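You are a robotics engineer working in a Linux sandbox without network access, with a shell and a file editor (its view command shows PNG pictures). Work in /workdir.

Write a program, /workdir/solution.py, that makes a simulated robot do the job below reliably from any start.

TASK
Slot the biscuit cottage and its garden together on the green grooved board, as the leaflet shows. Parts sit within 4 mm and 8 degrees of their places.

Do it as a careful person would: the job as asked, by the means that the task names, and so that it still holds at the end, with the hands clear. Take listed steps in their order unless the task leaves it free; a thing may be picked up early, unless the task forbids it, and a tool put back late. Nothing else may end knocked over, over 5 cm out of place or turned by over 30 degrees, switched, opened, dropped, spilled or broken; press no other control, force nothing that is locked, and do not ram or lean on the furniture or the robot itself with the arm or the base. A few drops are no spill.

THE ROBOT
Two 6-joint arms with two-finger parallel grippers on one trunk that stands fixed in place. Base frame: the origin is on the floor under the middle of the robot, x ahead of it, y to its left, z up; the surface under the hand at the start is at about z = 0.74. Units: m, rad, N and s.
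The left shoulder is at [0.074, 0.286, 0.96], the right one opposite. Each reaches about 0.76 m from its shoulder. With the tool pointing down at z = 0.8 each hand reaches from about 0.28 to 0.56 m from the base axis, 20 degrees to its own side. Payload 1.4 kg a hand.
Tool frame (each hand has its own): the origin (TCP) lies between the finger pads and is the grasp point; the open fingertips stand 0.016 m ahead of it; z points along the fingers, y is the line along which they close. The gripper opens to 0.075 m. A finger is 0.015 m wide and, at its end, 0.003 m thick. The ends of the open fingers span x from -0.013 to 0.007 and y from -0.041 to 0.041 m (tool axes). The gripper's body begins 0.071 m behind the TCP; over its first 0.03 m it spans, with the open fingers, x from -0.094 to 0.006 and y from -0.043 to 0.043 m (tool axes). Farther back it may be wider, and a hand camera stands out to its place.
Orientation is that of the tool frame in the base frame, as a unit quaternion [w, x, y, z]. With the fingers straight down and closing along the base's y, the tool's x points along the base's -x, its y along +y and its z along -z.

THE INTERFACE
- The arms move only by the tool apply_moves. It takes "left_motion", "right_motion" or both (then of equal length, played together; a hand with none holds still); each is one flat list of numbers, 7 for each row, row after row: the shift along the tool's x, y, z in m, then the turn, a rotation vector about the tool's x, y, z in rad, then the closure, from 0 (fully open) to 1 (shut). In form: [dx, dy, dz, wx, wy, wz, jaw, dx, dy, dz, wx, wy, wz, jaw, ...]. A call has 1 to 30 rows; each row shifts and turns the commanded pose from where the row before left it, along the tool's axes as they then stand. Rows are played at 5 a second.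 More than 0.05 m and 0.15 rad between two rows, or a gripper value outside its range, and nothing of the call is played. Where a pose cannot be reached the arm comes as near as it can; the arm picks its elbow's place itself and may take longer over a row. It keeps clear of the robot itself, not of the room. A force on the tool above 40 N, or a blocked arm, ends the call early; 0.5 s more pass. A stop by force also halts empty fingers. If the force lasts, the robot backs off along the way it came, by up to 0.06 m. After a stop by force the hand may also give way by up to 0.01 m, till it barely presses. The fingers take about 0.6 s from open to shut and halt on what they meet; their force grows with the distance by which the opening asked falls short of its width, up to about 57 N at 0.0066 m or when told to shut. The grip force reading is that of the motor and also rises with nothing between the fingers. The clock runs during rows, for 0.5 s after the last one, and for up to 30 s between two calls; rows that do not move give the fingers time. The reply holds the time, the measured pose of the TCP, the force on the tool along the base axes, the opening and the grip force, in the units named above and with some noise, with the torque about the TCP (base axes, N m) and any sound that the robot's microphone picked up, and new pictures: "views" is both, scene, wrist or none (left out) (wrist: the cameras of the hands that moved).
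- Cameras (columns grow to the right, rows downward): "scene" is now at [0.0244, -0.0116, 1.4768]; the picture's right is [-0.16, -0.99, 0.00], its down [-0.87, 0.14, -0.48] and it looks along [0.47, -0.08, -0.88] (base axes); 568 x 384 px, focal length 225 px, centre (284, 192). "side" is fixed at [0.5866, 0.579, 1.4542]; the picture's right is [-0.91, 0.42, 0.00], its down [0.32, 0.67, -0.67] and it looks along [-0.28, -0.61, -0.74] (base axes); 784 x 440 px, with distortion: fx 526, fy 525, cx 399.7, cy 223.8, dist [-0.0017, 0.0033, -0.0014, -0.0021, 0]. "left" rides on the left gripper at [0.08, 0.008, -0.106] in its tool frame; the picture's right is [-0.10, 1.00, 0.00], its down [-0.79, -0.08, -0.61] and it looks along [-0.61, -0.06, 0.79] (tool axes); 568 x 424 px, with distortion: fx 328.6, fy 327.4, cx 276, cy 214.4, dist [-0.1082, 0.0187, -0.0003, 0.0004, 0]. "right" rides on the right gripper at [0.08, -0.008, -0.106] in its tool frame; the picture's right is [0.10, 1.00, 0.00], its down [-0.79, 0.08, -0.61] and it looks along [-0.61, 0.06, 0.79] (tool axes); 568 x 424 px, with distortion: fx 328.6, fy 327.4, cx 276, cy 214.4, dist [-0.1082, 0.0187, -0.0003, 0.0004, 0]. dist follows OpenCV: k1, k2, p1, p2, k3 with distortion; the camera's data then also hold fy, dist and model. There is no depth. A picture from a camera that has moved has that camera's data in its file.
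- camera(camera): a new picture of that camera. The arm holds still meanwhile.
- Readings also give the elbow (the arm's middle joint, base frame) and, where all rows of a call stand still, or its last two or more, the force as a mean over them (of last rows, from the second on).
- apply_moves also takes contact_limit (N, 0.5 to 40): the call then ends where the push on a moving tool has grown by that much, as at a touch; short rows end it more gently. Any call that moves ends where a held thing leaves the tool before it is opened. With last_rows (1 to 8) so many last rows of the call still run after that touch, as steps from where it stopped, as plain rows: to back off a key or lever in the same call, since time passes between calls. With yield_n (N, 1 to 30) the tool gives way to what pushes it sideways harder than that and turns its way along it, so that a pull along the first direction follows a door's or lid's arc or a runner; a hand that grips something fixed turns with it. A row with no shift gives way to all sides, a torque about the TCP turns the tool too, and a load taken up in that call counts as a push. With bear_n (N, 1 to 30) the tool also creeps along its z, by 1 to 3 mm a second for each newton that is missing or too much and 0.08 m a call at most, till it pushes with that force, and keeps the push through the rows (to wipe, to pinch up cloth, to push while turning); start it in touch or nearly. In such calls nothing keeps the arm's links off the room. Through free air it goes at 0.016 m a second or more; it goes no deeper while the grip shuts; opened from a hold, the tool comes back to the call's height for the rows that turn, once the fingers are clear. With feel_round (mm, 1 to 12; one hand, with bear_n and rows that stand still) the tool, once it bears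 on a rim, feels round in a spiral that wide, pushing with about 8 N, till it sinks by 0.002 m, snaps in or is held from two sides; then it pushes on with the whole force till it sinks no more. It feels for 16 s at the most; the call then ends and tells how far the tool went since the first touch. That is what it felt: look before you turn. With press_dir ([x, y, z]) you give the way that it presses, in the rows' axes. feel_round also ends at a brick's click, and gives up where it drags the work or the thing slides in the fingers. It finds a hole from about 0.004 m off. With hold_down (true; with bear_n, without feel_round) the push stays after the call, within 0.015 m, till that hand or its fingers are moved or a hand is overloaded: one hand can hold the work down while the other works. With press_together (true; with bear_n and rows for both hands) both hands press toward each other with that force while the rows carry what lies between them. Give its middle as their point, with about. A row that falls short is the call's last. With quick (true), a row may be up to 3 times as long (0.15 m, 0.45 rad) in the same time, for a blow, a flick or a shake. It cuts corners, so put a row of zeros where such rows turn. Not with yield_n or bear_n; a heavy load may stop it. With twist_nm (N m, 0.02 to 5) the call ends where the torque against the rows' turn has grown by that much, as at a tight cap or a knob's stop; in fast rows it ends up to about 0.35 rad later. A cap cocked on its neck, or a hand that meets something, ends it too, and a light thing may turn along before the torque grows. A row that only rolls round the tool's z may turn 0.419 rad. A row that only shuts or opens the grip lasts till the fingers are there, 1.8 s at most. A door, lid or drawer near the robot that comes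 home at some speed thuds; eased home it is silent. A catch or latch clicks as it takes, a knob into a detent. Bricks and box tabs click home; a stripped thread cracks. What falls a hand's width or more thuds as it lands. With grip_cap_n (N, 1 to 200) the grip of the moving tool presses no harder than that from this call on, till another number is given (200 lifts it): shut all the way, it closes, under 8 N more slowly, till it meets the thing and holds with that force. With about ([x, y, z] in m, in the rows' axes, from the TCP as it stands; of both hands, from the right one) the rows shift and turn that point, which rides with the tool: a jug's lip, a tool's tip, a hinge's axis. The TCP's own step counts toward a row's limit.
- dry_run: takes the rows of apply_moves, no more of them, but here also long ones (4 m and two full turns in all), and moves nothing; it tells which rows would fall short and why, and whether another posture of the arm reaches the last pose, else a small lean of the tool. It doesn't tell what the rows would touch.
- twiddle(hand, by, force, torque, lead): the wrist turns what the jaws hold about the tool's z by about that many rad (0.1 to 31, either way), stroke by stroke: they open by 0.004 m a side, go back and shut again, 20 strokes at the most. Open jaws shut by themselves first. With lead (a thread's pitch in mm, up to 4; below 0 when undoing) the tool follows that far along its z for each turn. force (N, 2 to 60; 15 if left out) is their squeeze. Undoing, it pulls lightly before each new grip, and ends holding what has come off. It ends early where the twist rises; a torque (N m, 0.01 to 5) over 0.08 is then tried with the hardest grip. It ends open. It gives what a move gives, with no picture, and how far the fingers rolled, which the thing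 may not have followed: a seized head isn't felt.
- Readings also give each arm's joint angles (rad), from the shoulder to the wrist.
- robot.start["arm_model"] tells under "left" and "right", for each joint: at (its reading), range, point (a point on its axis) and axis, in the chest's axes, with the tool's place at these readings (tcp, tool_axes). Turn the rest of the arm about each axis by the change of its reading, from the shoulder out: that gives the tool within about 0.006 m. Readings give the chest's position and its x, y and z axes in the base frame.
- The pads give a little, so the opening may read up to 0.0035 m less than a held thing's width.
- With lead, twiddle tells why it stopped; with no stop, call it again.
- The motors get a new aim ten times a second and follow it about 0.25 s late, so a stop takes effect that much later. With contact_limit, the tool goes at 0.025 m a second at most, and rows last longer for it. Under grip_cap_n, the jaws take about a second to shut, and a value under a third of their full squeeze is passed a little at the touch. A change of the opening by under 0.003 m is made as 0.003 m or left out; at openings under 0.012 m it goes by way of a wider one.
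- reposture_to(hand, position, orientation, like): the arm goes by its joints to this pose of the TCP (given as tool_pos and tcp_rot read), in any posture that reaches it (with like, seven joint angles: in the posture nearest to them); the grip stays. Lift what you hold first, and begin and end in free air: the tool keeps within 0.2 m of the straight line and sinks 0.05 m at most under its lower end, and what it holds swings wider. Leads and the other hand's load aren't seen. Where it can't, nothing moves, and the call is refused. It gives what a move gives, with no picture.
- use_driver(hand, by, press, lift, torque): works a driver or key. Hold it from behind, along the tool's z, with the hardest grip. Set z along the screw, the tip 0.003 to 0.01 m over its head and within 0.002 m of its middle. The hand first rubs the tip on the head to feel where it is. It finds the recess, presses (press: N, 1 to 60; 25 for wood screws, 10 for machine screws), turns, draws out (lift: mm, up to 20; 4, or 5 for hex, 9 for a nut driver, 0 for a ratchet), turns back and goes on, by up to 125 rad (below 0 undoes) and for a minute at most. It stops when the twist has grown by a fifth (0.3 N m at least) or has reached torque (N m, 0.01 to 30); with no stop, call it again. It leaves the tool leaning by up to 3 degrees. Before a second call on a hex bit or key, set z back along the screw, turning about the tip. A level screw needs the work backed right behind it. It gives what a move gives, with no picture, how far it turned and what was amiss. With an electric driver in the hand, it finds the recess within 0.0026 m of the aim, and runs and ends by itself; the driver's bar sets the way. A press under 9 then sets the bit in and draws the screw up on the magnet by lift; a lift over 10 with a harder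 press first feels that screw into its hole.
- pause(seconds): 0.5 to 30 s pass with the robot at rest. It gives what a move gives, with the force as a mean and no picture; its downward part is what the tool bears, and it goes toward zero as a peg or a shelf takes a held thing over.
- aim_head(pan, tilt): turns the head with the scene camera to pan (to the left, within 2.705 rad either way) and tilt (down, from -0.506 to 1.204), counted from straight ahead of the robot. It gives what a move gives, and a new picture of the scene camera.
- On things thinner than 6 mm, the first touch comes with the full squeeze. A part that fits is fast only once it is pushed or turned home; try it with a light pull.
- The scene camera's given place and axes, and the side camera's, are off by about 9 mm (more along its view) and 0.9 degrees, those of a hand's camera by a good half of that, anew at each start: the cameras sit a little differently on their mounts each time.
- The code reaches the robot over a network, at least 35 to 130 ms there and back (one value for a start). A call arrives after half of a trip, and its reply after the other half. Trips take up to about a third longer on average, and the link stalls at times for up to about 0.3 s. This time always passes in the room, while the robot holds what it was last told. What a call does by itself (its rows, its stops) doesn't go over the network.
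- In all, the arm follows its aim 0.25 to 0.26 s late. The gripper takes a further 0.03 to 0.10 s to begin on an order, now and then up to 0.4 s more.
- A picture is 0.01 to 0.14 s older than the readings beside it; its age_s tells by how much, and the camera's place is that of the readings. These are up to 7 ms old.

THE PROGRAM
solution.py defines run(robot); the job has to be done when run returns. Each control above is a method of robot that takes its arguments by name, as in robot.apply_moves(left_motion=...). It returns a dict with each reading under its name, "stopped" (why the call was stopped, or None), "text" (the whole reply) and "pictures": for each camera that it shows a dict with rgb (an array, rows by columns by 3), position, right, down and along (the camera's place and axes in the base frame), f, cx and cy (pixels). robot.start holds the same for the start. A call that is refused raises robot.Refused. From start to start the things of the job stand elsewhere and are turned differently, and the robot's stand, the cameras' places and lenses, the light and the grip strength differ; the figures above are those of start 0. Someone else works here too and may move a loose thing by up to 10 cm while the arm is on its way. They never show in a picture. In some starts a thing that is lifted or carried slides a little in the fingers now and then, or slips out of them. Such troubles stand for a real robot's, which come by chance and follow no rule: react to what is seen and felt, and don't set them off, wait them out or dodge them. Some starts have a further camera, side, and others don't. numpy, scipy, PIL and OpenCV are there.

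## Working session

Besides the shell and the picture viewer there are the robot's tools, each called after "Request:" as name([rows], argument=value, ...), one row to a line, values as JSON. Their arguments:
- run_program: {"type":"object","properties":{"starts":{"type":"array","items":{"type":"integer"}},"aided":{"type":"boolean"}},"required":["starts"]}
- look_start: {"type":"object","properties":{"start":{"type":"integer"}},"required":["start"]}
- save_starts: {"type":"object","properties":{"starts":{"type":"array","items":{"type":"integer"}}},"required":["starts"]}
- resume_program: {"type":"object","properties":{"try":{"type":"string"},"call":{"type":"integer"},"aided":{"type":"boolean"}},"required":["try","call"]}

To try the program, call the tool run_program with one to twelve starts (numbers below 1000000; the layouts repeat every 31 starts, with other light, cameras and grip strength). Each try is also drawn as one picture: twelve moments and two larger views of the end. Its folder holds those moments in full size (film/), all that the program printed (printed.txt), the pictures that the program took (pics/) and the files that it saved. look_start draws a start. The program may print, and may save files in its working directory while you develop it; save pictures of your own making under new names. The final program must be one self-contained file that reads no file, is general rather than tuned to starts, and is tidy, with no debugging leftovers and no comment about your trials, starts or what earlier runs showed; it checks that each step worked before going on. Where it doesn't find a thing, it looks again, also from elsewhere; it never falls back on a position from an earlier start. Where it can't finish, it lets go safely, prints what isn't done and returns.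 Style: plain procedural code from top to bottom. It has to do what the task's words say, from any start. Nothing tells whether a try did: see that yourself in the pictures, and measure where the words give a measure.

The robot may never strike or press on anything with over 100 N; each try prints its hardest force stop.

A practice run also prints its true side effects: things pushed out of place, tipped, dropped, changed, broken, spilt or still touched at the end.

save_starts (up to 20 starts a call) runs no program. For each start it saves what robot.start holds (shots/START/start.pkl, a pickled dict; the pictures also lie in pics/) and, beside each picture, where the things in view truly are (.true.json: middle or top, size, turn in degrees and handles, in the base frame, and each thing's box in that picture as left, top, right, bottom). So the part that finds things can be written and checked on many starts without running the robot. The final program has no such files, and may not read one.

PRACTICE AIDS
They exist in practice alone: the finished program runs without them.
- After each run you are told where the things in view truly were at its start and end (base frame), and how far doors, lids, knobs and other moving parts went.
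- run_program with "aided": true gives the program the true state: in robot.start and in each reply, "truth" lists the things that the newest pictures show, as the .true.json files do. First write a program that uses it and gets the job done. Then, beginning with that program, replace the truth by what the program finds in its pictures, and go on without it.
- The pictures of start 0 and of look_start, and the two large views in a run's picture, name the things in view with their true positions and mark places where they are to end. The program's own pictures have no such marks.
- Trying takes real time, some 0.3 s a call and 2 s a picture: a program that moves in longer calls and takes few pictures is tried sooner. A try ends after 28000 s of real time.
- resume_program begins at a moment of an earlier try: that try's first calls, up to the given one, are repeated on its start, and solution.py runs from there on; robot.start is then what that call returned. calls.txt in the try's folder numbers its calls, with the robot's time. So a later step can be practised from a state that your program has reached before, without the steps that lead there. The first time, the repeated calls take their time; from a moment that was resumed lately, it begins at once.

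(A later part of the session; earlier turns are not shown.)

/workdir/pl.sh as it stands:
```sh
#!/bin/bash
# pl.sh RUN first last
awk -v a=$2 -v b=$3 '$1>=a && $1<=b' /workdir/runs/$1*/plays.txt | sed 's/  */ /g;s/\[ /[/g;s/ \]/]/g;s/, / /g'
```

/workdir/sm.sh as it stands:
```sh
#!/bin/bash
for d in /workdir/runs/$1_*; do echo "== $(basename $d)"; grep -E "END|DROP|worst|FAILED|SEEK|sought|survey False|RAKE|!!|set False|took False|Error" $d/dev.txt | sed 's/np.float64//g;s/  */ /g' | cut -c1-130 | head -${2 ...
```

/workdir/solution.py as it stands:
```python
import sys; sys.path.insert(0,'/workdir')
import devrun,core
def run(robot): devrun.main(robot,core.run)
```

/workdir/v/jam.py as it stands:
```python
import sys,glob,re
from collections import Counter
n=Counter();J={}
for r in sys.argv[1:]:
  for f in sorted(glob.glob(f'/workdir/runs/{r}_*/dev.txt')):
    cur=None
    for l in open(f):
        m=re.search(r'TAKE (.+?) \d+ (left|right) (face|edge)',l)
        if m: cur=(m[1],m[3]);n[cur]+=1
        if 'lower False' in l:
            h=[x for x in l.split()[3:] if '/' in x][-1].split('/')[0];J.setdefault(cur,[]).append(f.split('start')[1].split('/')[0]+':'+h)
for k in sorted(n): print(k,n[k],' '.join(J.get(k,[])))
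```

Request:
run_program(starts=[142,143,144,145,146,147,148,149])

```text
start 142: the program ran to its end; ended at 1934 s after 978 calls; force stops 0; side effects: cot fence2 broken; picture: runs/066_start142/film.png
truly, at the start (base frame, m): grooved board middle [0.521, 0.039, 0.747], turned 4.0 degrees; wall biscuit middle [0.589, 0.27, 0.778], turned -92.0 degrees; wall biscuit middle [0.547, 0.272, 0.778], turned -92.0 degrees; gable biscuit middle [0.673, 0.268, 0.807], turned -92.0 degrees; gable biscuit middle [0.631, 0.269, 0.807], turned -92.0 degrees; cleft tree biscuit middle [0.62, -0.353, 0.784], turned -94.0 degrees; pointed tree biscuit middle [0.672, -0.265, 0.793], turned -94.0 degrees; frog biscuit middle [0.627, -0.261, 0.775], turned -94.0 degrees; toadstool biscuit middle [0.575, -0.35, 0.772], turned -94.0 degrees; fence biscuit middle [0.53, -0.346, 0.767], turned -94.0 degrees; fence biscuit middle [0.537, -0.254, 0.767], turned -94.0 degrees; fence biscuit middle [0.485, -0.343, 0.767], turned -94.0 degrees; fence biscuit middle [0.492, -0.251, 0.767], turned -94.0 degrees; gate biscuit middle [0.582, -0.258, 0.771], turned -94.0 degrees; roof biscuit middle [0.46, 0.281, 0.744], turned -81.0 degrees; roof biscuit middle [0.371, 0.241, 0.744], turned -97.0 degrees
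truly, at the end (base frame, m): grooved board middle [0.548, -0.013, 0.747], turned 7.0 degrees; wall biscuit middle [0.534, 0.02, 0.775], turned -83.0 degrees; wall biscuit middle [0.463, 0.01, 0.775], turned -83.0 degrees; gable biscuit middle [0.494, 0.049, 0.804], turned -173.0 degrees; gable biscuit middle [0.503, -0.019, 0.804], turned -173.0 degrees; cleft tree biscuit middle [0.622, 0.051, 0.781], turned 7.0 degrees; pointed tree biscuit middle [0.621, 0.051, 0.79], turned -83.0 degrees; frog biscuit middle [0.613, -0.041, 0.772], turned 7.0 degrees; toadstool biscuit middle [0.47, -0.077, 0.769], turned 7.0 degrees; fence biscuit middle [0.63, -0.096, 0.764], turned -173.0 degrees; fence biscuit middle [0.488, -0.114, 0.764], turned -172.0 degrees; fence biscuit middle [0.684, -0.036, 0.764], turned -83.0 degrees; fence biscuit middle [0.421, -0.069, 0.764], turned 97.0 degrees; gate biscuit middle [0.559, -0.105, 0.768], turned 7.0 degrees; roof biscuit middle [0.536, 0.02, 0.824], turned -83.0 degrees; roof biscuit middle [0.46, 0.01, 0.824], turned 97.0 degrees

start 143: the program ran to its end; ended at 1273 s after 650 calls; force stops 0; side effects: none; picture: runs/066_start143/film.png
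truly, at the start (base frame, m): grooved board middle [0.423, -0.048, 0.747], turned 171.0 degrees; wall biscuit middle [0.486, 0.206, 0.778], turned -99.0 degrees; wall biscuit middle [0.444, 0.212, 0.778], turned -99.0 degrees; gable biscuit middle [0.569, 0.193, 0.807], turned -99.0 degrees; gable biscuit middle [0.527, 0.199, 0.807], turned -99.0 degrees; cleft tree biscuit middle [0.466, -0.364, 0.784], turned -83.0 degrees; pointed tree biscuit middle [0.5, -0.267, 0.793], turned -83.0 degrees; frog biscuit middle [0.455, -0.272, 0.775], turned -83.0 degrees; toadstool biscuit middle [0.421, -0.369, 0.772], turned -83.0 degrees; fence biscuit middle [0.377, -0.374, 0.767], turned -83.0 degrees; fence biscuit middle [0.366, -0.283, 0.767], turned -83.0 degrees; fence biscuit middle [0.332, -0.38, 0.767], turned -83.0 degrees; fence biscuit middle [0.321, -0.288, 0.767], turned -83.0 degrees; gate biscuit middle [0.411, -0.278, 0.771], turned -83.0 degrees; roof biscuit middle [0.365, 0.255, 0.744], turned -88.0 degrees; roof biscuit middle [0.265, 0.23, 0.744], turned -88.0 degrees
truly, at the end (base frame, m): grooved board middle [0.385, -0.043, 0.747], turned 173.0 degrees; wall biscuit middle [0.39, -0.079, 0.775], turned -97.0 degrees; wall biscuit middle [0.461, -0.088, 0.775], turned -97.0 degrees; gable biscuit middle [0.421, -0.118, 0.804], turned 173.0 degrees; gable biscuit middle [0.429, -0.048, 0.804], turned 173.0 degrees; cleft tree biscuit middle [0.297, -0.087, 0.781], turned -7.0 degrees; pointed tree biscuit middle [0.297, -0.087, 0.79], turned -97.0 degrees; frog biscuit middle [0.327, -0.001, 0.772], turned -7.0 degrees; toadstool biscuit middle [0.476, -0.001, 0.769], turned -7.0 degrees; fence biscuit middle [0.324, 0.057, 0.764], turned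 -7.0 degrees; fence biscuit middle [0.468, 0.039, 0.764], turned -7.0 degrees; fence biscuit middle [0.259, 0.013, 0.764], turned 82.0 degrees; fence biscuit middle [0.52, -0.02, 0.764], turned -97.0 degrees; gate biscuit middle [0.396, 0.048, 0.768], turned -7.0 degrees; roof biscuit middle [0.463, -0.088, 0.824], turned -97.0 degrees; roof biscuit middle [0.387, -0.078, 0.824], turned -97.0 degrees

start 144: the program ran to its end; ended at 1279 s after 672 calls; force stops 0; side effects: none; picture: runs/066_start144/film.png
truly, at the start (base frame, m): grooved board middle [0.454, -0.048, 0.747], turned -91.0 degrees; wall biscuit middle [0.488, 0.218, 0.778], turned -105.0 degrees; wall biscuit middle [0.447, 0.229, 0.778], turned -105.0 degrees; gable biscuit middle [0.569, 0.197, 0.807], turned -105.0 degrees; gable biscuit middle [0.528, 0.208, 0.807], turned -105.0 degrees; cleft tree biscuit middle [0.507, -0.388, 0.784], turned -97.0 degrees; pointed tree biscuit middle [0.562, -0.302, 0.793], turned -97.0 degrees; frog biscuit middle [0.517, -0.297, 0.775], turned -97.0 degrees; toadstool biscuit middle [0.462, -0.383, 0.772], turned -97.0 degrees; fence biscuit middle [0.417, -0.378, 0.767], turned -97.0 degrees; fence biscuit middle [0.428, -0.286, 0.767], turned -97.0 degrees; fence biscuit middle [0.372, -0.372, 0.767], turned -97.0 degrees; fence biscuit middle [0.383, -0.281, 0.767], turned -97.0 degrees; gate biscuit middle [0.473, -0.292, 0.771], turned -97.0 degrees; roof biscuit middle [0.367, 0.192, 0.744], turned -90.0 degrees; roof biscuit middle [0.266, 0.086, 0.744], turned -88.0 degrees
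truly, at the end (base frame, m): grooved board middle [0.454, -0.048, 0.747], turned -91.0 degrees; wall biscuit middle [0.491, 0.032, 0.775], turned 178.0 degrees; wall biscuit middle [0.489, -0.04, 0.775], turned 178.0 degrees; gable biscuit middle [0.525, -0.006, 0.804], turned -92.0 degrees; gable biscuit middle [0.455, -0.003, 0.804], turned -92.0 degrees; cleft tree biscuit middle [0.507, -0.132, 0.781], turned -91.0 degrees; pointed tree biscuit middle [0.506, -0.132, 0.79], turned -2.0 degrees; frog biscuit middle [0.418, -0.109, 0.772], turned -91.0 degrees; toadstool biscuit middle [0.403, 0.037, 0.769], turned -91.0 degrees; fence biscuit middle [0.36, -0.118, 0.764], turned -92.0 degrees; fence biscuit middle [0.412, -0.179, 0.764], turned -1.0 degrees; fence biscuit middle [0.364, 0.025, 0.764], turned -92.0 degrees; fence biscuit middle [0.418, 0.084, 0.764], turned -2.0 degrees; gate biscuit middle [0.362, -0.046, 0.768], turned -91.0 degrees; roof biscuit middle [0.492, 0.034, 0.824], turned 178.0 degrees; roof biscuit middle [0.489, -0.042, 0.824], turned 178.0 degrees

start 145: the program ran to its end; ended at 1287 s after 704 calls; force stops 0; side effects: none; picture: runs/066_start145/film.png
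truly, at the start (base frame, m): grooved board middle [0.379, -0.068, 0.747], turned -95.0 degrees; wall biscuit middle [0.439, 0.207, 0.778], turned -89.0 degrees; wall biscuit middle [0.397, 0.207, 0.778], turned -89.0 degrees; gable biscuit middle [0.523, 0.209, 0.807], turned -89.0 degrees; gable biscuit middle [0.481, 0.208, 0.807], turned -89.0 degrees; cleft tree biscuit middle [0.385, -0.386, 0.784], turned -93.0 degrees; pointed tree biscuit middle [0.434, -0.297, 0.793], turned -93.0 degrees; frog biscuit middle [0.389, -0.295, 0.775], turned -93.0 degrees; toadstool biscuit middle [0.34, -0.384, 0.772], turned -93.0 degrees; fence biscuit middle [0.295, -0.382, 0.767], turned -93.0 degrees; fence biscuit middle [0.299, -0.29, 0.767], turned -93.0 degrees; fence biscuit middle [0.25, -0.38, 0.767], turned -93.0 degrees; fence biscuit middle [0.254, -0.288, 0.767], turned -93.0 degrees; gate biscuit middle [0.344, -0.292, 0.771], turned -93.0 degrees; roof biscuit middle [0.308, 0.2, 0.744], turned -87.0 degrees; roof biscuit middle [0.213, 0.204, 0.744], turned -86.0 degrees
truly, at the end (base frame, m): grooved board middle [0.456, -0.076, 0.747], turned -95.0 degrees; wall biscuit middle [0.498, 0.001, 0.775], turned 175.0 degrees; wall biscuit middle [0.492, -0.07, 0.775], turned 175.0 degrees; gable biscuit middle [0.46, -0.032, 0.804], turned -95.0 degrees; gable biscuit middle [0.53, -0.038, 0.804], turned -95.0 degrees; cleft tree biscuit middle [0.504, -0.163, 0.781], turned -95.0 degrees; pointed tree biscuit middle [0.505, -0.162, 0.79], turned 176.0 degrees; frog biscuit middle [0.416, -0.135, 0.772], turned -95.0 degrees; toadstool biscuit middle [0.41, 0.012, 0.769], turned -95.0 degrees; fence biscuit middle [0.37, 0.002, 0.764], turned -95.0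 degrees; fence biscuit middle [0.427, 0.059, 0.764], turned -4.0 degrees; fence biscuit middle [0.359, -0.141, 0.764], turned -95.0 degrees; fence biscuit middle [0.405, -0.205, 0.764], turned -4.0 degrees; gate biscuit middle [0.365, -0.069, 0.768], turned -95.0 degrees; roof biscuit middle [0.491, -0.073, 0.824], turned 175.0 degrees; roof biscuit middle [0.497, 0.003, 0.824], turned -5.0 degrees

start 146: the program ran to its end; ended at 1190 s after 638 calls; force stops 0; side effects: none; picture: runs/066_start146/film.png
truly, at the start (base frame, m): grooved board middle [0.406, -0.025, 0.747], turned -88.0 degrees; wall biscuit middle [0.429, 0.283, 0.778], turned -93.0 degrees; wall biscuit middle [0.387, 0.286, 0.778], turned -93.0 degrees; gable biscuit middle [0.513, 0.278, 0.807], turned -93.0 degrees; gable biscuit middle [0.471, 0.281, 0.807], turned -93.0 degrees; cleft tree biscuit middle [0.46, -0.336, 0.784], turned -90.0 degrees; pointed tree biscuit middle [0.505, -0.244, 0.793], turned -90.0 degrees; frog biscuit middle [0.46, -0.244, 0.775], turned -90.0 degrees; toadstool biscuit middle [0.415, -0.336, 0.772], turned -90.0 degrees; fence biscuit middle [0.37, -0.336, 0.767], turned -90.0 degrees; fence biscuit middle [0.37, -0.244, 0.767], turned -90.0 degrees; fence biscuit middle [0.325, -0.336, 0.767], turned -90.0 degrees; fence biscuit middle [0.325, -0.244, 0.767], turned -90.0 degrees; gate biscuit middle [0.415, -0.244, 0.771], turned -90.0 degrees; roof biscuit middle [0.316, 0.272, 0.744], turned -87.0 degrees; roof biscuit middle [0.226, 0.192, 0.744], turned -77.0 degrees
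truly, at the end (base frame, m): grooved board middle [0.405, -0.025, 0.747], turned -88.0 degrees; wall biscuit middle [0.437, 0.057, 0.775], turned -178.0 degrees; wall biscuit middle [0.44, -0.015, 0.775], turned -178.0 degrees; gable biscuit middle [0.473, 0.022, 0.804], turned -87.0 degrees; gable biscuit middle [0.403, 0.02, 0.804], turned -87.0 degrees; cleft tree biscuit middle [0.464, -0.104, 0.781], turned -87.0 degrees; pointed tree biscuit middle [0.463, -0.104, 0.79], turned 3.0 degrees; frog biscuit middle [0.373, -0.087, 0.772], turned -88.0 degrees; toadstool biscuit middle [0.349, 0.058, 0.769], turned -87.0 degrees; fence biscuit middle [0.311, 0.043, 0.764], turned 92.0 degrees; fence biscuit middle [0.317, -0.101, 0.764], turned -88.0 degrees; fence biscuit middle [0.37, -0.158, 0.764], turned -178.0 degrees; fence biscuit middle [0.361, 0.106, 0.764], turned 2.0 degrees; gate biscuit middle [0.314, -0.028, 0.768], turned 93.0 degrees; roof biscuit middle [0.44, -0.017, 0.824], turned -178.0 degrees; roof biscuit middle [0.436, 0.059, 0.824], turned 2.0 degrees

start 147: the program ran to its end; ended at 1134 s after 663 calls; force stops 0; side effects: none; picture: runs/066_start147/film.png
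truly, at the start (base frame, m): grooved board middle [0.461, -0.059, 0.747], turned 100.0 degrees; wall biscuit middle [0.478, 0.19, 0.778], turned -88.0 degrees; wall biscuit middle [0.436, 0.188, 0.778], turned -88.0 degrees; gable biscuit middle [0.562, 0.194, 0.807], turned -88.0 degrees; gable biscuit middle [0.52, 0.192, 0.807], turned -88.0 degrees; cleft tree biscuit middle [0.53, -0.416, 0.784], turned -93.0 degrees; pointed tree biscuit middle [0.58, -0.327, 0.793], turned -93.0 degrees; frog biscuit middle [0.535, -0.324, 0.775], turned -93.0 degrees; toadstool biscuit middle [0.485, -0.414, 0.772], turned -93.0 degrees; fence biscuit middle [0.44, -0.411, 0.767], turned -93.0 degrees; fence biscuit middle [0.445, -0.319, 0.767], turned -93.0 degrees; fence biscuit middle [0.396, -0.409, 0.767], turned -93.0 degrees; fence biscuit middle [0.4, -0.317, 0.767], turned -93.0 degrees; gate biscuit middle [0.49, -0.322, 0.771], turned -93.0 degrees; roof biscuit middle [0.354, 0.195, 0.744], turned -91.0 degrees; roof biscuit middle [0.257, 0.23, 0.744], turned -85.0 degrees
truly, at the end (base frame, m): grooved board middle [0.461, -0.058, 0.747], turned 100.0 degrees; wall biscuit middle [0.429, -0.074, 0.775], turned -170.0 degrees; wall biscuit middle [0.442, -0.144, 0.775], turned -170.0 degrees; gable biscuit middle [0.401, -0.116, 0.804], turned -80.0 degrees; gable biscuit middle [0.47, -0.103, 0.804], turned -80.0 degrees; cleft tree biscuit middle [0.392, 0.013, 0.781], turned -79.0 degrees; pointed tree biscuit middle [0.392, 0.013, 0.79], turned 11.0 degrees; frog biscuit middle [0.484, 0.009, 0.772], turned -79.0 degrees; toadstool biscuit middle [0.529, -0.133, 0.769], turned -79.0 degrees; fence biscuit middle [0.525, -0.181, 0.764], turned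 -170.0 degrees; fence biscuit middle [0.565, -0.112, 0.764], turned 100.0 degrees; fence biscuit middle [0.538, 0.029, 0.764], turned 101.0 degrees; fence biscuit middle [0.476, 0.079, 0.764], turned -169.0 degrees; gate biscuit middle [0.552, -0.041, 0.768], turned -80.0 degrees; roof biscuit middle [0.443, -0.147, 0.824], turned -169.0 degrees; roof biscuit middle [0.429, -0.072, 0.824], turned 11.0 degrees

start 148: the program ran to its end; ended at 1777 s after 933 calls; force stops 0; side effects: none; picture: runs/066_start148/film.png
truly, at the start (base frame, m): grooved board middle [0.39, -0.017, 0.747], turned -4.0 degrees; wall biscuit middle [0.498, 0.221, 0.778], turned -92.0 degrees; wall biscuit middle [0.456, 0.223, 0.778], turned -92.0 degrees; gable biscuit middle [0.582, 0.218, 0.807], turned -92.0 degrees; gable biscuit middle [0.54, 0.219, 0.807], turned -92.0 degrees; cleft tree biscuit middle [0.49, -0.31, 0.784], turned -88.0 degrees; pointed tree biscuit middle [0.532, -0.216, 0.793], turned -88.0 degrees; frog biscuit middle [0.487, -0.218, 0.775], turned -88.0 degrees; toadstool biscuit middle [0.445, -0.312, 0.772], turned -88.0 degrees; fence biscuit middle [0.4, -0.313, 0.767], turned -88.0 degrees; fence biscuit middle [0.397, -0.221, 0.767], turned -88.0 degrees; fence biscuit middle [0.355, -0.315, 0.767], turned -88.0 degrees; fence biscuit middle [0.352, -0.223, 0.767], turned -88.0 degrees; gate biscuit middle [0.442, -0.22, 0.771], turned -88.0 degrees; roof biscuit middle [0.359, 0.255, 0.744], turned -89.0 degrees; roof biscuit middle [0.263, 0.251, 0.744], turned -81.0 degrees
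truly, at the end (base frame, m): grooved board middle [0.39, -0.017, 0.747], turned -4.0 degrees; wall biscuit middle [0.384, 0.018, 0.775], turned -94.0 degrees; wall biscuit middle [0.313, 0.023, 0.775], turned -94.0 degrees; gable biscuit middle [0.351, 0.056, 0.804], turned 176.0 degrees; gable biscuit middle [0.346, -0.014, 0.804], turned 176.0 degrees; cleft tree biscuit middle [0.477, 0.031, 0.781], turned -5.0 degrees; pointed tree biscuit middle [0.477, 0.032, 0.79], turned -95.0 degrees; frog biscuit middle [0.449, -0.057, 0.772], turned -4.0 degrees; toadstool biscuit middle [0.301, -0.063, 0.769], turned -5.0 degrees; fence biscuit middle [0.255, -0.046, 0.764], turned 86.0 degrees; fence biscuit middle [0.455, -0.114, 0.764], turned -4.0 degrees; fence biscuit middle [0.312, -0.103, 0.764], turned 176.0 degrees; fence biscuit middle [0.519, -0.067, 0.764], turned -94.0 degrees; gate biscuit middle [0.383, -0.109, 0.768], turned -4.0 degrees; roof biscuit middle [0.311, 0.024, 0.824], turned -94.0 degrees; roof biscuit middle [0.387, 0.018, 0.824], turned -94.0 degrees

start 149: the program ran to its end; ended at 2028 s after 1085 calls; force stops 0; side effects: none; picture: runs/066_start149/film.png
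truly, at the start (base frame, m): grooved board middle [0.437, -0.092, 0.747], turned 178.0 degrees; wall biscuit middle [0.544, 0.163, 0.778], turned -98.0 degrees; wall biscuit middle [0.503, 0.168, 0.778], turned -98.0 degrees; gable biscuit middle [0.628, 0.152, 0.807], turned -98.0 degrees; gable biscuit middle [0.586, 0.157, 0.807], turned -98.0 degrees; cleft tree biscuit middle [0.577, -0.371, 0.784], turned -86.0 degrees; pointed tree biscuit middle [0.616, -0.277, 0.793], turned -86.0 degrees; frog biscuit middle [0.571, -0.279, 0.775], turned -86.0 degrees; toadstool biscuit middle [0.532, -0.374, 0.772], turned -86.0 degrees; fence biscuit middle [0.487, -0.377, 0.767], turned -86.0 degrees; fence biscuit middle [0.481, -0.285, 0.767], turned -86.0 degrees; fence biscuit middle [0.442, -0.38, 0.767], turned -86.0 degrees; fence biscuit middle [0.436, -0.288, 0.767], turned -86.0 degrees; gate biscuit middle [0.526, -0.282, 0.771], turned -86.0 degrees; roof biscuit middle [0.407, 0.155, 0.744], turned -85.0 degrees; roof biscuit middle [0.319, 0.158, 0.744], turned -87.0 degrees
truly, at the end (base frame, m): grooved board middle [0.403, -0.097, 0.747], turned 171.0 degrees; wall biscuit middle [0.406, -0.132, 0.775], turned -99.0 degrees; wall biscuit middle [0.477, -0.143, 0.775], turned -98.0 degrees; gable biscuit middle [0.436, -0.172, 0.804], turned 171.0 degrees; gable biscuit middle [0.447, -0.103, 0.804], turned 171.0 degrees; cleft tree biscuit middle [0.313, -0.139, 0.781], turned -9.0 degrees; pointed tree biscuit middle [0.313, -0.139, 0.79], turned -98.0 degrees; frog biscuit middle [0.346, -0.053, 0.772], turned -9.0 degrees; toadstool biscuit middle [0.495, -0.057, 0.769], turned -9.0 degrees; fence biscuit middle [0.539, -0.077, 0.764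], turned -99.0 degrees; fence biscuit middle [0.278, -0.038, 0.764], turned -99.0 degrees; fence biscuit middle [0.347, 0.005, 0.764], turned -9.0 degrees; fence biscuit middle [0.488, -0.017, 0.764], turned -9.0 degrees; gate biscuit middle [0.416, -0.006, 0.768], turned -9.0 degrees; roof biscuit middle [0.479, -0.143, 0.824], turned -99.0 degrees; roof biscuit middle [0.404, -0.132, 0.824], turned -99.0 degrees
```

View /workdir/v/o.png

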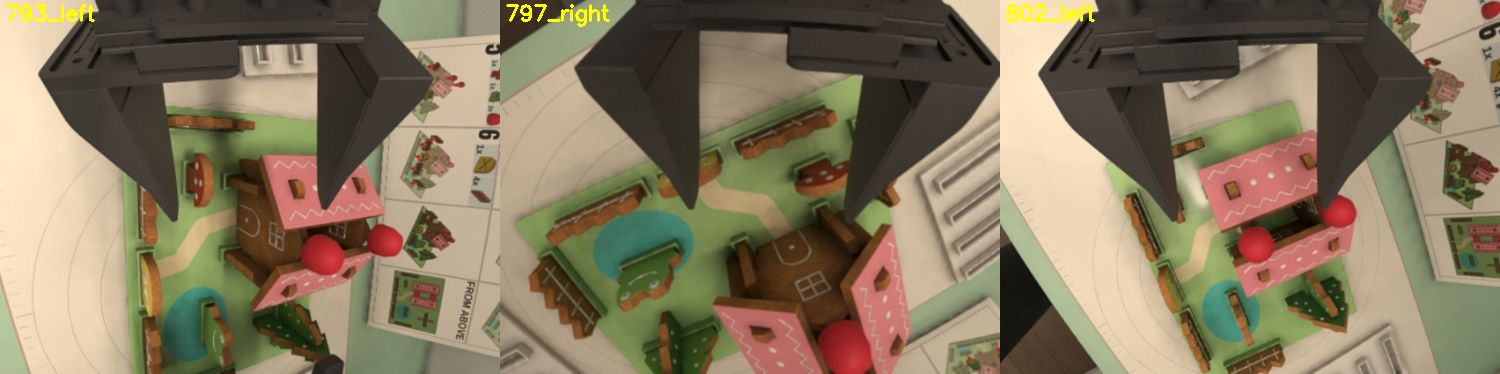

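```bash
cd /workdir; ./sm.sh 066 16; python3 v/jam.py 066; grep -h "squeezed" runs/066_start142/dev.txt | tr -s ' ' | tr '\n' ';'
```

```text
== 066_start142
 87 SEEK board [517. 50. 740.] call 10
 105 sought True board [552. -13. 740.]
 174 RAKE board [555.6 -9.9 740. ] [0. 0. 4.4] way [-1. -0.08] 80.0 call 44
 212 RAKE board [482.4 -15.5 740. ] [0. 0. 3.9] way [-1. -0.07] 80.0 call 64
1022 !! call 545 apply_moves stopped in row 5 (right hand): the held thing left the tool; the commanded pose is now the measured o
1032 took False 0.0745 0.1 call 552
1061 !! call 558 apply_moves stopped in row 5 (right hand): the held thing left the tool; the commanded pose is now the measured o
1211 set False fence 3 misfit [16.9 0.6] pre 8.8/2.9/1 call 613 t 1116.3
1322 set False fence 3 misfit [18.7 0.1] pre 8.9/2.9/0 call 646 t 1189.0
1447 set False fence 3 misfit [18. 0.4] pre 8.0/3.0/0 call 688 t 1272.3
1506 set False fence 3 misfit [22.4 0.3] pre call 703 t 1313.9
1569 !! call 731 apply_moves stopped in row 3 (right hand): the held thing left the tool; the commanded pose is now the measured o
1579 took False 0.0749 0.1 call 738
1637 RAKE board [405.8 -19.1 740. ] [0.2 0.3 3.8] way [1. 0.07] 80.0 call 738
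1732 RAKE board [480.2 -9.9 739.6] [0.2 0.3 6.9] way [-0.99 -0.12] 80.0 call 753
2032 set False fence 3 misfit [20.7 19.6] pre call 889 t 1748.5
== 066_start143
 162 SEEK gumdrop 2 [ 250. -246. 740.] call 40
 172 sought True gumdrop 2 [ 247. -245. 740.]
 569 RAKE board [417.4 -63.2 740. ] [ 0. 0. 171.] way [-0.99 0.16] 40.0 call 281
1233 took False 0.0749 0.1 call 616
1237 took False 0.0749 0.1 call 616
1321 END t 1273.1 cpu 162 open {}
1321 worst (((0.9719920434095969), (0.912754293213382)), 'roof 2')
== 066_start144
 570 !! call 319 apply_moves stopped in row 20 (left hand): the held thing left the tool; the commanded pose is now the measured o
 570 set False roof 1 misfit [32.5 0.7] pre call 319 t 550.2
 607 SEEK roof 1 [498. 27. 821.] call 342
 650 sought True roof 1 [500. 99. 747.]
 954 RAKE gumdrop 1 [ 490.6 -481.3 740. ] [ 0. 0. -0.] way [-1. 0.] 150.0 call 466
1390 END t 1278.7 cpu 241 open {}
1390 worst (((1.207705541689099), (0.9249894510703622)), 'roof 1')
== 066_start145
 95 SEEK board [387. -62. 740.] call 13
 112 sought True board [464. -72. 740.]
 626 RAKE roof 2 [222.7 213. 740. ] [ 0. 0. 92.9] way [1. 0.05] 80.0 call 350
 668 !! call 377 apply_moves stopped in row 17 (left hand): the held thing left the tool; the commanded pose is now the measured o
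 668 set False roof 2 misfit [88.7 25.9] pre call 377 t 639.4
 669 SEEK roof 2 [453. 63. 859.] call 378
 715 sought True roof 2 [424. 81. 752.]
1030 RAKE gumdrop 1 [ 381.1 -471.2 740. ] [0. 0. 0.] way [0.98 0.17] 150.0 call 518
1434 END t 1286.7 cpu 242 open {}
1434 worst (((1.297370081267646), (0.08200291283451756)), 'gumdrop 2')
== 066_start146
 579 RAKE roof 2 [222.9 188.1 740. ] [ -0. -0. 103.4] way [0.97 0.23] 50.0 call 296
 877 RAKE gumdrop 1 [ 337.4 -421.9 740. ] [0. 0. 0.] way [-0.98 0.17] 70.0 call 430
1335 END t 1189.7 cpu 216 open {}
1335 worst (((1.2242141450082384), (0.11059029772383352)), 'gumdrop 2')
== 066_start147
 400 took False 0.0746 0.1 call 198
 904 !! call 528 apply_moves stopped in row 5 (right hand): the held thing left the tool; the commanded pose is now the measured o
1197 END t 1134.3 cpu 143 open {}
1198 worst (((1.8447650215007858), (1.7010044841242493)), 'fence 2')
== 066_start148
 404 set False wall 2 misfit [20.3 11.7] pre 6.5/8.0/0 call 169 t 351.0
1336 SEEK fence 2 [ 307. -103. 745.] call 673
1418 sought True fence 2 [ 306. -141. 744.]
1961 set False fence 3 misfit [21.7 0.2] pre 7.5/1.0/1 call 908 t 1722.7
2011 END t 1776.5 cpu 321 open {}
2011 worst (((0.695445863140339), (0.1427260536193951)), 'gumdrop 1')
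== 066_start149
 264 !! call 93 apply_moves stopped in row 5 (right hand): the held thing left the tool; the commanded pose is now the measured on
 599 RAKE board [436.4 -98.4 740. ] [ -0. 0.1 178.1] way [-1. 0.03] 80.0 call 324
1230 !! call 625 apply_moves None ['left hand out of reach, approached as far as the arm can: row 3 (row 3: the arm would meet the
1332 set False gate 5 misfit [21.3 9.8] pre -1.5/4.3/1 call 673 t 1179.0
1466 set False gate 5 misfit [22.9 12.6] pre 7.5/1.5/1 call 738 t 1274.7
1836 set False fence 3 misfit [239.1 3.1] pre call 920 t 1582.3
1837 set False fence 3 misfit [239.1 3.1] pre call 920 t 1582.3
1838 set False fence 3 misfit [239.1 3.1] pre call 920 t 1582.3
1838 set False fence 3 misfit [239.1 3.1] pre call 920 t 1582.3
1937 RAKE board [357.4 -96.3 740. ] [ -0.3 0.1 -179. ] way [1. 0.02] 60.7 call 972
2026 SEEK toadstool 6 [495. -63. 744.] call 1001
2242 sought True toadstool 6 [493. -63. 743.]
2248 END t 2027.6 cpu 361 open {}
2248 worst (((1.5084123043430584), (1.2778360419372683)), 'toadstool 6')
('cleft tree', 'edge') 8 
('fence', 'edge') 30 148:9.0 148:9.7 148:7.0 148:6.6 149:9.4
('fence', 'face') 12 142:10.5 142:8.0 142:8.4 142:7.7
('frog', 'edge') 8 148:8.8 149:5.4
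('gable', 'edge') 17 
('gate', 'edge') 7 149:10.4 149:10.4 149:11.4 149:7.8 149:6.8
('gate', 'face') 1 
('gumdrop', 'edge') 17 
('pointed tree', 'edge') 8 
('roof', 'edge') 18 
('toadstool', 'edge') 8 
('wall', 'edge') 15 148:3.5 148:6.1
('wall', 'face') 1 
 251 squeezed 42.5 10.7; 303 squeezed 59.7 10.5; 354 squeezed 60.1 6.6; 405 squeezed 43.3 5.9; 471 squeezed 60.1 8.8; 525 squeezed 60.1 10.5; 577 squeezed 56.2 11.2; 628 squeezed 56.6 12.3; 691 squeezed 42.1 11.0; 748 squeezed 40.6 8.2; 817 squeezed 24.2 7.2; 862 squeezed 23.8 4.6; 940 squeezed 42.9 10.9;1022 squeezed 6.6 1.4;1061 squeezed 4.3 56.7;1569 squeezed 7.0 0.1;1804 squeezed 6.6 2.2;1865 squeezed 66.3 10.9;1922 squeezed 66.3 11.8;2003 squeezed 67.1 5.8;2075 squeezed 66.3 12.0;
```

```bash
cd /workdir; awk '$1>=1005 && $1<=1110' runs/066_start142/dev.txt | cut -c1-200; ./pl.sh 066_start142 540 562 | cut -c1-220 | sed 's/dq.*F/F/'
```

```text
1005 TAKE fence 4 right face-42 at [ 0.  0. 30.] tilt 0 cost 1.6 to board [-132.  -40.] call 536
1015   travel right True [ 0.53  -0.34   0.831] lead [ 2.7 -1.2  1.5] [-0.3 -0.1  0.4] call 538
1016    pic 145 right garden rack 0.78 rel 1.0 own [-0.1 -0.1 -0. ] [-0.  -0.  -0.1] 
1017    reach True [0.5 0.  0.4] [-0.1 -0.1  0.3] call 541
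1019    reach True [ 0.4 -0.2  1.3] [ 0.1 -0.   0. ] call 543
1019    reach True [-1.  -0.4 -1. ] [ 0.2 -0.2 -0.2] call 544
1022   !! call 545 apply_moves stopped in row 5 (right hand): the held thing left the tool; the commanded pose is now the measured one []
1022    squeezed 6.6 1.4
1024    reach True [ 3.1 -0.4  4.6] [ 0.2  0.1 -0.1] call 547
1028   travel right True [ 0.325 -0.306  1.15 ] lead [ 0.7 -1.  -0.3] [-0.  -0.1 -0.3] call 548
1031   travel right True [ 0.435 -0.282  0.849] lead [-1.6  0.6 -0.2] [-0.  -0.  -0.1] call 551
1031   watch right True dist 264.0
1032    pic 146 right garden rack 0.71 rel 2.9 own [-0.4 -0.5 -0. ] [ 0. -0. -0.] 
1032    pic 146 right fence 4 0.83 rel 0.3 own [ 0.2 -0.  -0. ] [-0.1  0.  -0.1] 
1032  took False 0.0745 0.1 call 552
1048 TAKE fence 3 right face-21 at [-17.   0.  30.] tilt 0 cost 1.7 to board [-132.  -40.] call 552
1055   travel right True [ 0.534 -0.263  0.82 ] lead [1.2 1.3 3.4] [-0.2 -0.4 -0. ] call 553
1056    pic 147 right garden rack 0.64 rel 3.1 own [ 0.5  0.1 -0. ] [ 0.  -0.   0.1] 
1057    reach True [0.5 0.6 1.6] [-0.1 -0.2 -0.1] call 555
1058    reach True [1.2 0.6 0.7] [-0.   0.  -0.1] call 556
1058    reach True [-0.6 -0.5 -1. ] [ 0.1 -0.1 -0.2] call 557
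1061   !! call 558 apply_moves stopped in row 5 (right hand): the held thing left the tool; the commanded pose is now the measured one []
1061    squeezed 4.3 56.7
1064    reach True [-0.5 -0.8 -0.5] [ 0.2 -0.  -0. ] call 560
1064  took True 0.0031 56.8 call 560
1070   travel right True [ 0.322 -0.306  1.149] lead [-1.5 -1.8  1.5] [ 0.3 -0.2  0.3] call 561
1080   travel right True [ 0.278 -0.089  0.799] lead [0.1 0.7 2.5] [-0.3 -0.3 -0.2] call 564
1087   travel left True [0.311 0.335 1.152] lead [ 1.2  1.8 -1.4] [-0.2  0.2  0.2] call 565
1098   travel left True [0.353 0.055 0.917] lead [-0.1 -1.1  2.7] [-0.3  0.4  0.1] call 568
1098   watch left True dist 332.0
1099    pic 148 left  board 0.62 rel 4.4 own [-0.4  0.4  0. ] [-0.  0.  0.] 
1099    pic 148 left  fence 3 0.6 rel 5.9 own [-2.7  1.5 -3.8] [ 3.2  3.1 -1.8] 
1102    pic 149 right board 0.65 rel 1.8 own [-0.1  0.  -0. ] [0. 0. 0.] 
1102    pic 149 right fence 3 0.31 rel 0.0 own [0. 0. 0.] [0. 0. 0.] 
1105    pic 150 right board 0.61 rel 0.6 own [ 0.1 -0.   0. ] [0. 0. 0.] 
1107    pic 151 right board 0.63 rel 0.4 own [ 0.1  0.  -0. ] [0. 0. 0.] 
1109    pic 152 right board 0.62 rel 0.2 own [ 0.1  0.  -0. ] [0. 0. 0.] 
1109   line True 21.4/3.4/2 13.0/2.3/-1 12.5/1.2/-1 13.1/0.8/-1
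540 r t 975.4 pos [526.7 -346.7 826.1] lead [1.1 2.5 1.9] [-0. -1. -0.1] F [3.3 0.6 -1.4] 23.8 0.0
541 r t 976.5 pos [529.4 -345.2 830.5] lead [1. 2.4 2.5] [0.1 -0.7 0.1] F [-3.4 -0.2 -0.4] 23.8 0.1
542 r t 978.5 pos [531.7 -345.5 805.] lead [-1.2 2.7 -3.9] [-0. 0.1 0.1] F [0.3 0.7 -0.5] 23.8 0.1
543 r t 979.7 pos [529.3 -345.8 797.6] lead [-1. 3.2 -2.7] [-0. 0.1 0.2] F [-1.5 -0.3 1.2] 23.8 0.1
544 r t 981.1 pos [529.2 -345.3 782.8] lead [-0.6 3.3 -4.3] [0.2 -0.2 0.2] F [-0.2 0.5 1.4] 23.8 0.1
545 r t 983.2 pos [528. -344.9 781.5] lead [0. 0. 0.] [0. 0. 0.] F [-1.3 -1.4 -0.4] 6.6 1.4
546 r t 984.4 pos [528.1 -344.8 781.5] lead [-0.1 -0.1 -0.] [-0. 0. 0.1] F [-1.2 -0.8 -0.4] 23.4 0.0
547 r t 987.0 pos [529. -346. 825.8] lead [0.3 0.6 5.5] [-0.1 -0.1 0.1] F [0.4 -0.2 0.3] 23.4 0.0
548 r t 992.5 pos [326.2 -312.8 1147.9] lead [-0.6 -1. -0.4] [-0.2 -0.1 0.2] F [0.4 0.2 0.5] 23.4 0.0
550 r t 997.4 pos [439.6 -287.3 853.4] lead [-0.3 0.4 -2.1] [-0.3 0. 0.2] F [0.1 -0.2 0.3] 23.4 0.0
551 r t 998.4 pos [438.6 -288.4 851.8] lead [0.7 1.5 -0.5] [-0. 0.1 0.1] F [-0.8 -1.1 1.7] 74.5 0.1
553 r t 1011.6 pos [536. -269.5 821.7] lead [-1.3 0.1 -3.6] [0.4 0.2 0.1] F [-0.5 -0.2 1.2] 23.4 0.1
555 r t 1013.0 pos [535.1 -271.7 816.] lead [-0.7 -0.5 -2.4] [0.2 0.1 0.1] F [-6.3 0.1 0.8] 23.4 0.1
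556 r t 1014.8 pos [535.4 -272.6 791.8] lead [-0.3 0.3 -2.5] [0.2 0.3 -0.] F [1.6 -0.3 -0.4] 23.4 0.0
557 r t 1016.2 pos [536.7 -271.6 780.2] lead [-0.9 0.1 -3.9] [0.1 0.4 -0.1] F [0.2 0.7 0.6] 23.4 0.0
558 r t 1018.2 pos [536.2 -272. 779.5] lead [0. 0. 0.] [0. 0. 0.] F [0.7 0.1 1.3] 4.3 56.7
559 r t 1019.8 pos [535.6 -272.1 795.6] lead [0.5 0.1 5.9] [-0. -0.5 0.1] F [-0.1 0.0 -1.1] 3.1 57.1
560 r t 1020.9 pos [537. -271.7 802.2] lead [-0.4 -0.2 5.3] [-0. -0.4 0.1] F [1.1 0.4 -0.6] 3.1 56.8
561 r t 1025.7 pos [323.6 -312.7 1147.] lead [2.1 -1.8 0.5] [0.1 -0.2 -0.4] F [-0.2 0.6 0.7] 3.1 56.8
```

```bash
cd /workdir; cat > v/sq2.py <<'E'
import glob,re,sys
for d in sorted(glob.glob('/workdir/runs/0[5-9]*_*')):
    try: P=open(d+'/plays.txt').read().split('\n');D=open(d+'/dev.txt').read()
    except: continue
    stops=set(re.findall(r'!! call (\d+) apply_moves stopped',D));last={};out=[]
    for i,l in enumerate(P):
        s=l.split()
        if len(s)<5: continue
        w,f=float(s[-2]),float(s[-1]);h=s[1]
        if h in last and last[h]>12 and w<9 and (f>0.3 or w>3.5):
            nxt=[q.split() for q in P[i+1:i+4] if q and q.split()[1]==h][:1]
            out.append('%s%s %.1f>%.1f/%.0f%s'%(s[0],h,last[h],w,f,' STOP' if s[0] in stops else '')+''.join('(%s/%.0f)'%(q[-2],float(q[-1])) for q in nxt))
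        last[h]=w
    if out: print(d.split('/')[-1][:3],d.split('start')[1],'; '.join(out))
E
python3 v/sq2.py; cat v/sq.py | head -30; grep -h "!!" runs/066_start14[79]/dev.txt | cut -c1-100
```

```text
053 104 570r 24.3>7.8/6(7.8/7)
053 105 479r 32.3>8.7/0(8.7/0); 739r 23.6>7.6/12(7.6/12)
053 110 499r 23.9>7.8/12(7.8/11)
053 113 454r 74.5>7.8/0(7.8/0)
053 116 518r 24.0>7.8/10(7.8/10); 567r 23.8>7.6/12(7.6/12); 599r 23.6>7.6/13(7.6/13)
053 117 530r 24.3>7.8/7(7.8/7)
055 118 81r 23.7>7.6/11(7.6/11)
055 119 468r 32.0>7.9/0(7.9/0)
055 120 139r 32.5>0.0/2(0.0/2); 469r 24.4>7.6/16(7.6/16)
055 121 514r 23.9>7.8/9(7.8/9); 539r 23.8>7.8/12(7.8/12)
055 122 456r 74.8>7.6/0(7.6/0); 464r 74.8>7.8/0(7.8/0); 572r 24.1>7.6/9(7.6/10)
055 124 238l 23.5>7.5/13(7.5/14)
055 125 663r 24.2>7.8/8(7.8/8); 695r 24.2>7.8/9(7.8/10)
056 100 323r 24.1>7.6/9(7.6/9)
056 101 306r 23.7>7.4/11(7.6/11); 366r 24.2>7.8/8(7.8/8); 464r 23.9>7.6/10(6.7/33)
056 106 293r 24.3>7.6/7(7.6/6); 364l 23.9>7.6/9(7.6/9); 428r 24.3>7.6/5(7.6/4)
057 94 92r 28.8>7.5/3(0.0/0); 347l 66.0>5.9/12(5.9/12)
058 126 607r 24.0>7.8/8(7.8/8)
058 128 562r 24.1>7.8/7(7.8/7)
058 129 458r 24.3>7.7/7(7.7/6); 515r 23.7>7.7/11(7.7/11); 648r 24.3>7.8/6(7.8/6)
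058 130 511r 23.9>7.8/10(7.8/9)
058 131 606r 24.2>7.7/6(7.7/7); 693r 24.2>7.7/8(7.7/8)
058 133 546r 23.7>7.6/12(7.6/13); 578r 23.7>7.6/12(7.6/12)
060 134 676r 24.3>8.0/8(8.0/8)
060 135 608r 24.4>6.9/15(6.9/15)
060 136 873r 31.9>7.6/0(7.6/0)
060 137 773r 24.3>7.8/7(7.8/7)
060 138 535r 24.1>7.8/8(7.8/8)
060 139 356r 23.8>7.7/11(7.7/11); 498r 23.8>7.4/12(7.6/12); 536r 23.5>7.2/18(7.2/19)
060 140 480r 24.1>7.8/8(7.8/8)
060 141 523r 23.8>7.7/12(7.7/12)
066 142 545r 23.8>6.6/1 STOP(23.4/0); 558r 23.4>4.3/57 STOP(3.1/57); 731r 24.2>7.0/0 STOP(24.2/0); 776r 24.2>6.6/2(6.6/3)
066 143 524l 24.4>6.6/17(6.6/17); 560r 24.4>6.6/12(6.6/11); 623r 24.4>6.9/18(6.9/18)
066 144 467r 32.0>8.2/0(8.2/0)
066 145 522r 32.5>8.8/0(8.8/0); 597r 24.1>7.7/8(7.7/8)
066 146 434r 31.6>7.1/0(7.1/0); 482r 23.5>7.5/13(7.5/12); 523r 23.5>7.5/14(7.5/15)
066 147 528r 23.6>5.6/35 STOP(5.6/35); 565r 24.4>6.8/19(6.8/19)
066 148 554r 24.1>7.8/9(7.8/9)
066 149 93r 23.7>5.5/32 STOP(5.3/31)
import glob,re,sys
for d in sorted(glob.glob('/workdir/runs/03[5-9]_*')):
    import os
    if not os.path.exists(d+'/dev.txt'): continue
    L=open(d+'/dev.txt').read().split('\n')
    try: P={int(l.split()[0]):l for l in open(d+'/plays.txt') if l.strip()}
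    except: continue
    for i,l in enumerate(L):
        if 'TAKE' in l and 'face' in l:
            c0=int(l.split('call')[1])
            t=[x for x in L[i:] if ' took' in x][0];c1=int(t.split('call')[1])
            seq=[(n,)+tuple(map(float,P[n].split()[-2:])) for n in range(c0,c1+1) if n in P]
            print(d[-12:],' '.join(l.split()[2:6]),' '.join('%.1f/%.1f'%s[1:] for s in seq if s[1]<22))
 904   !! call 528 apply_moves stopped in row 5 (right hand): the held thing left the tool; the comm
 264   !! call 93 apply_moves stopped in row 5 (right hand): the held thing left the tool; the comma
1230   !! call 625 apply_moves None ['left hand out of reach, approached as far as the arm can: row 
```

```bash
cd /workdir; for d in runs/04*_* runs/050_* runs/051_*; do echo "$d $(wc -l < $d/solution.py) $(wc -l < $d/printed.txt)"; done | tr '\n' ';'; echo; grep -l "grip_width" runs/*/solution.py | tr '\n' ' '
```

```text
runs/040_start87 10 7;runs/041_start87 6 2;runs/042_start87 15 0;runs/043_start87 11 0;runs/044_start87 6 5;runs/045_start87 6 3;runs/046_start87 9 1;runs/047_start87 10 1;runs/048_start52 10 1;runs/048_start94 10 1;runs/048_start98 10 1;runs/049_start99 8 9;runs/050_start99 13 12;runs/051_start99 15 3;
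runs/015_start7/solution.py runs/016_start7/solution.py runs/018_start9/solution.py runs/020_start21/solution.py runs/021_start21/solution.py runs/023_start21/solution.py runs/024_start9/solution.py runs/025_start9/solution.py runs/026_start9/solution.py runs/027_start9/solution.py runs/028_start21/solution.py runs/031_start56/solution.py runs/032_start56/solution.py runs/039_start100/solution.py runs/039_start101/solution.py runs/039_start94/solution.py runs/039_start95/solution.py runs/039_start96/solution.py runs/039_start97/solution.py runs/039_start98/solution.py runs/039_start99/solution.py runs/040_start87/solution.py runs/042_start87/solution.py runs/043_start87/solution.py runs/048_start52/solution.py runs/048_start94/solution.py runs/048_start98/solution.py runs/049_start99/solution.py runs/050_start99/solution.py runs/052_start102/solution.py runs/052_start103/solution.py runs/052_start104/solution.py runs/052_start105/solution.py runs/052_start106/solution.py runs/052_start107/solution.py runs/052_start108/solution.py runs/052_start109/solution.py runs/054_start109/solution.py runs/056_start100/solution.py runs/056_start101/solution.py runs/056_start106/solution.py runs/056_start99/solution.py runs/057_start102/solution.py runs/057_start107/solution.py runs/057_start110/solution.py runs/057_start94/solution.py runs/057_start95/solution.py runs/057_start97/solution.py 
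```

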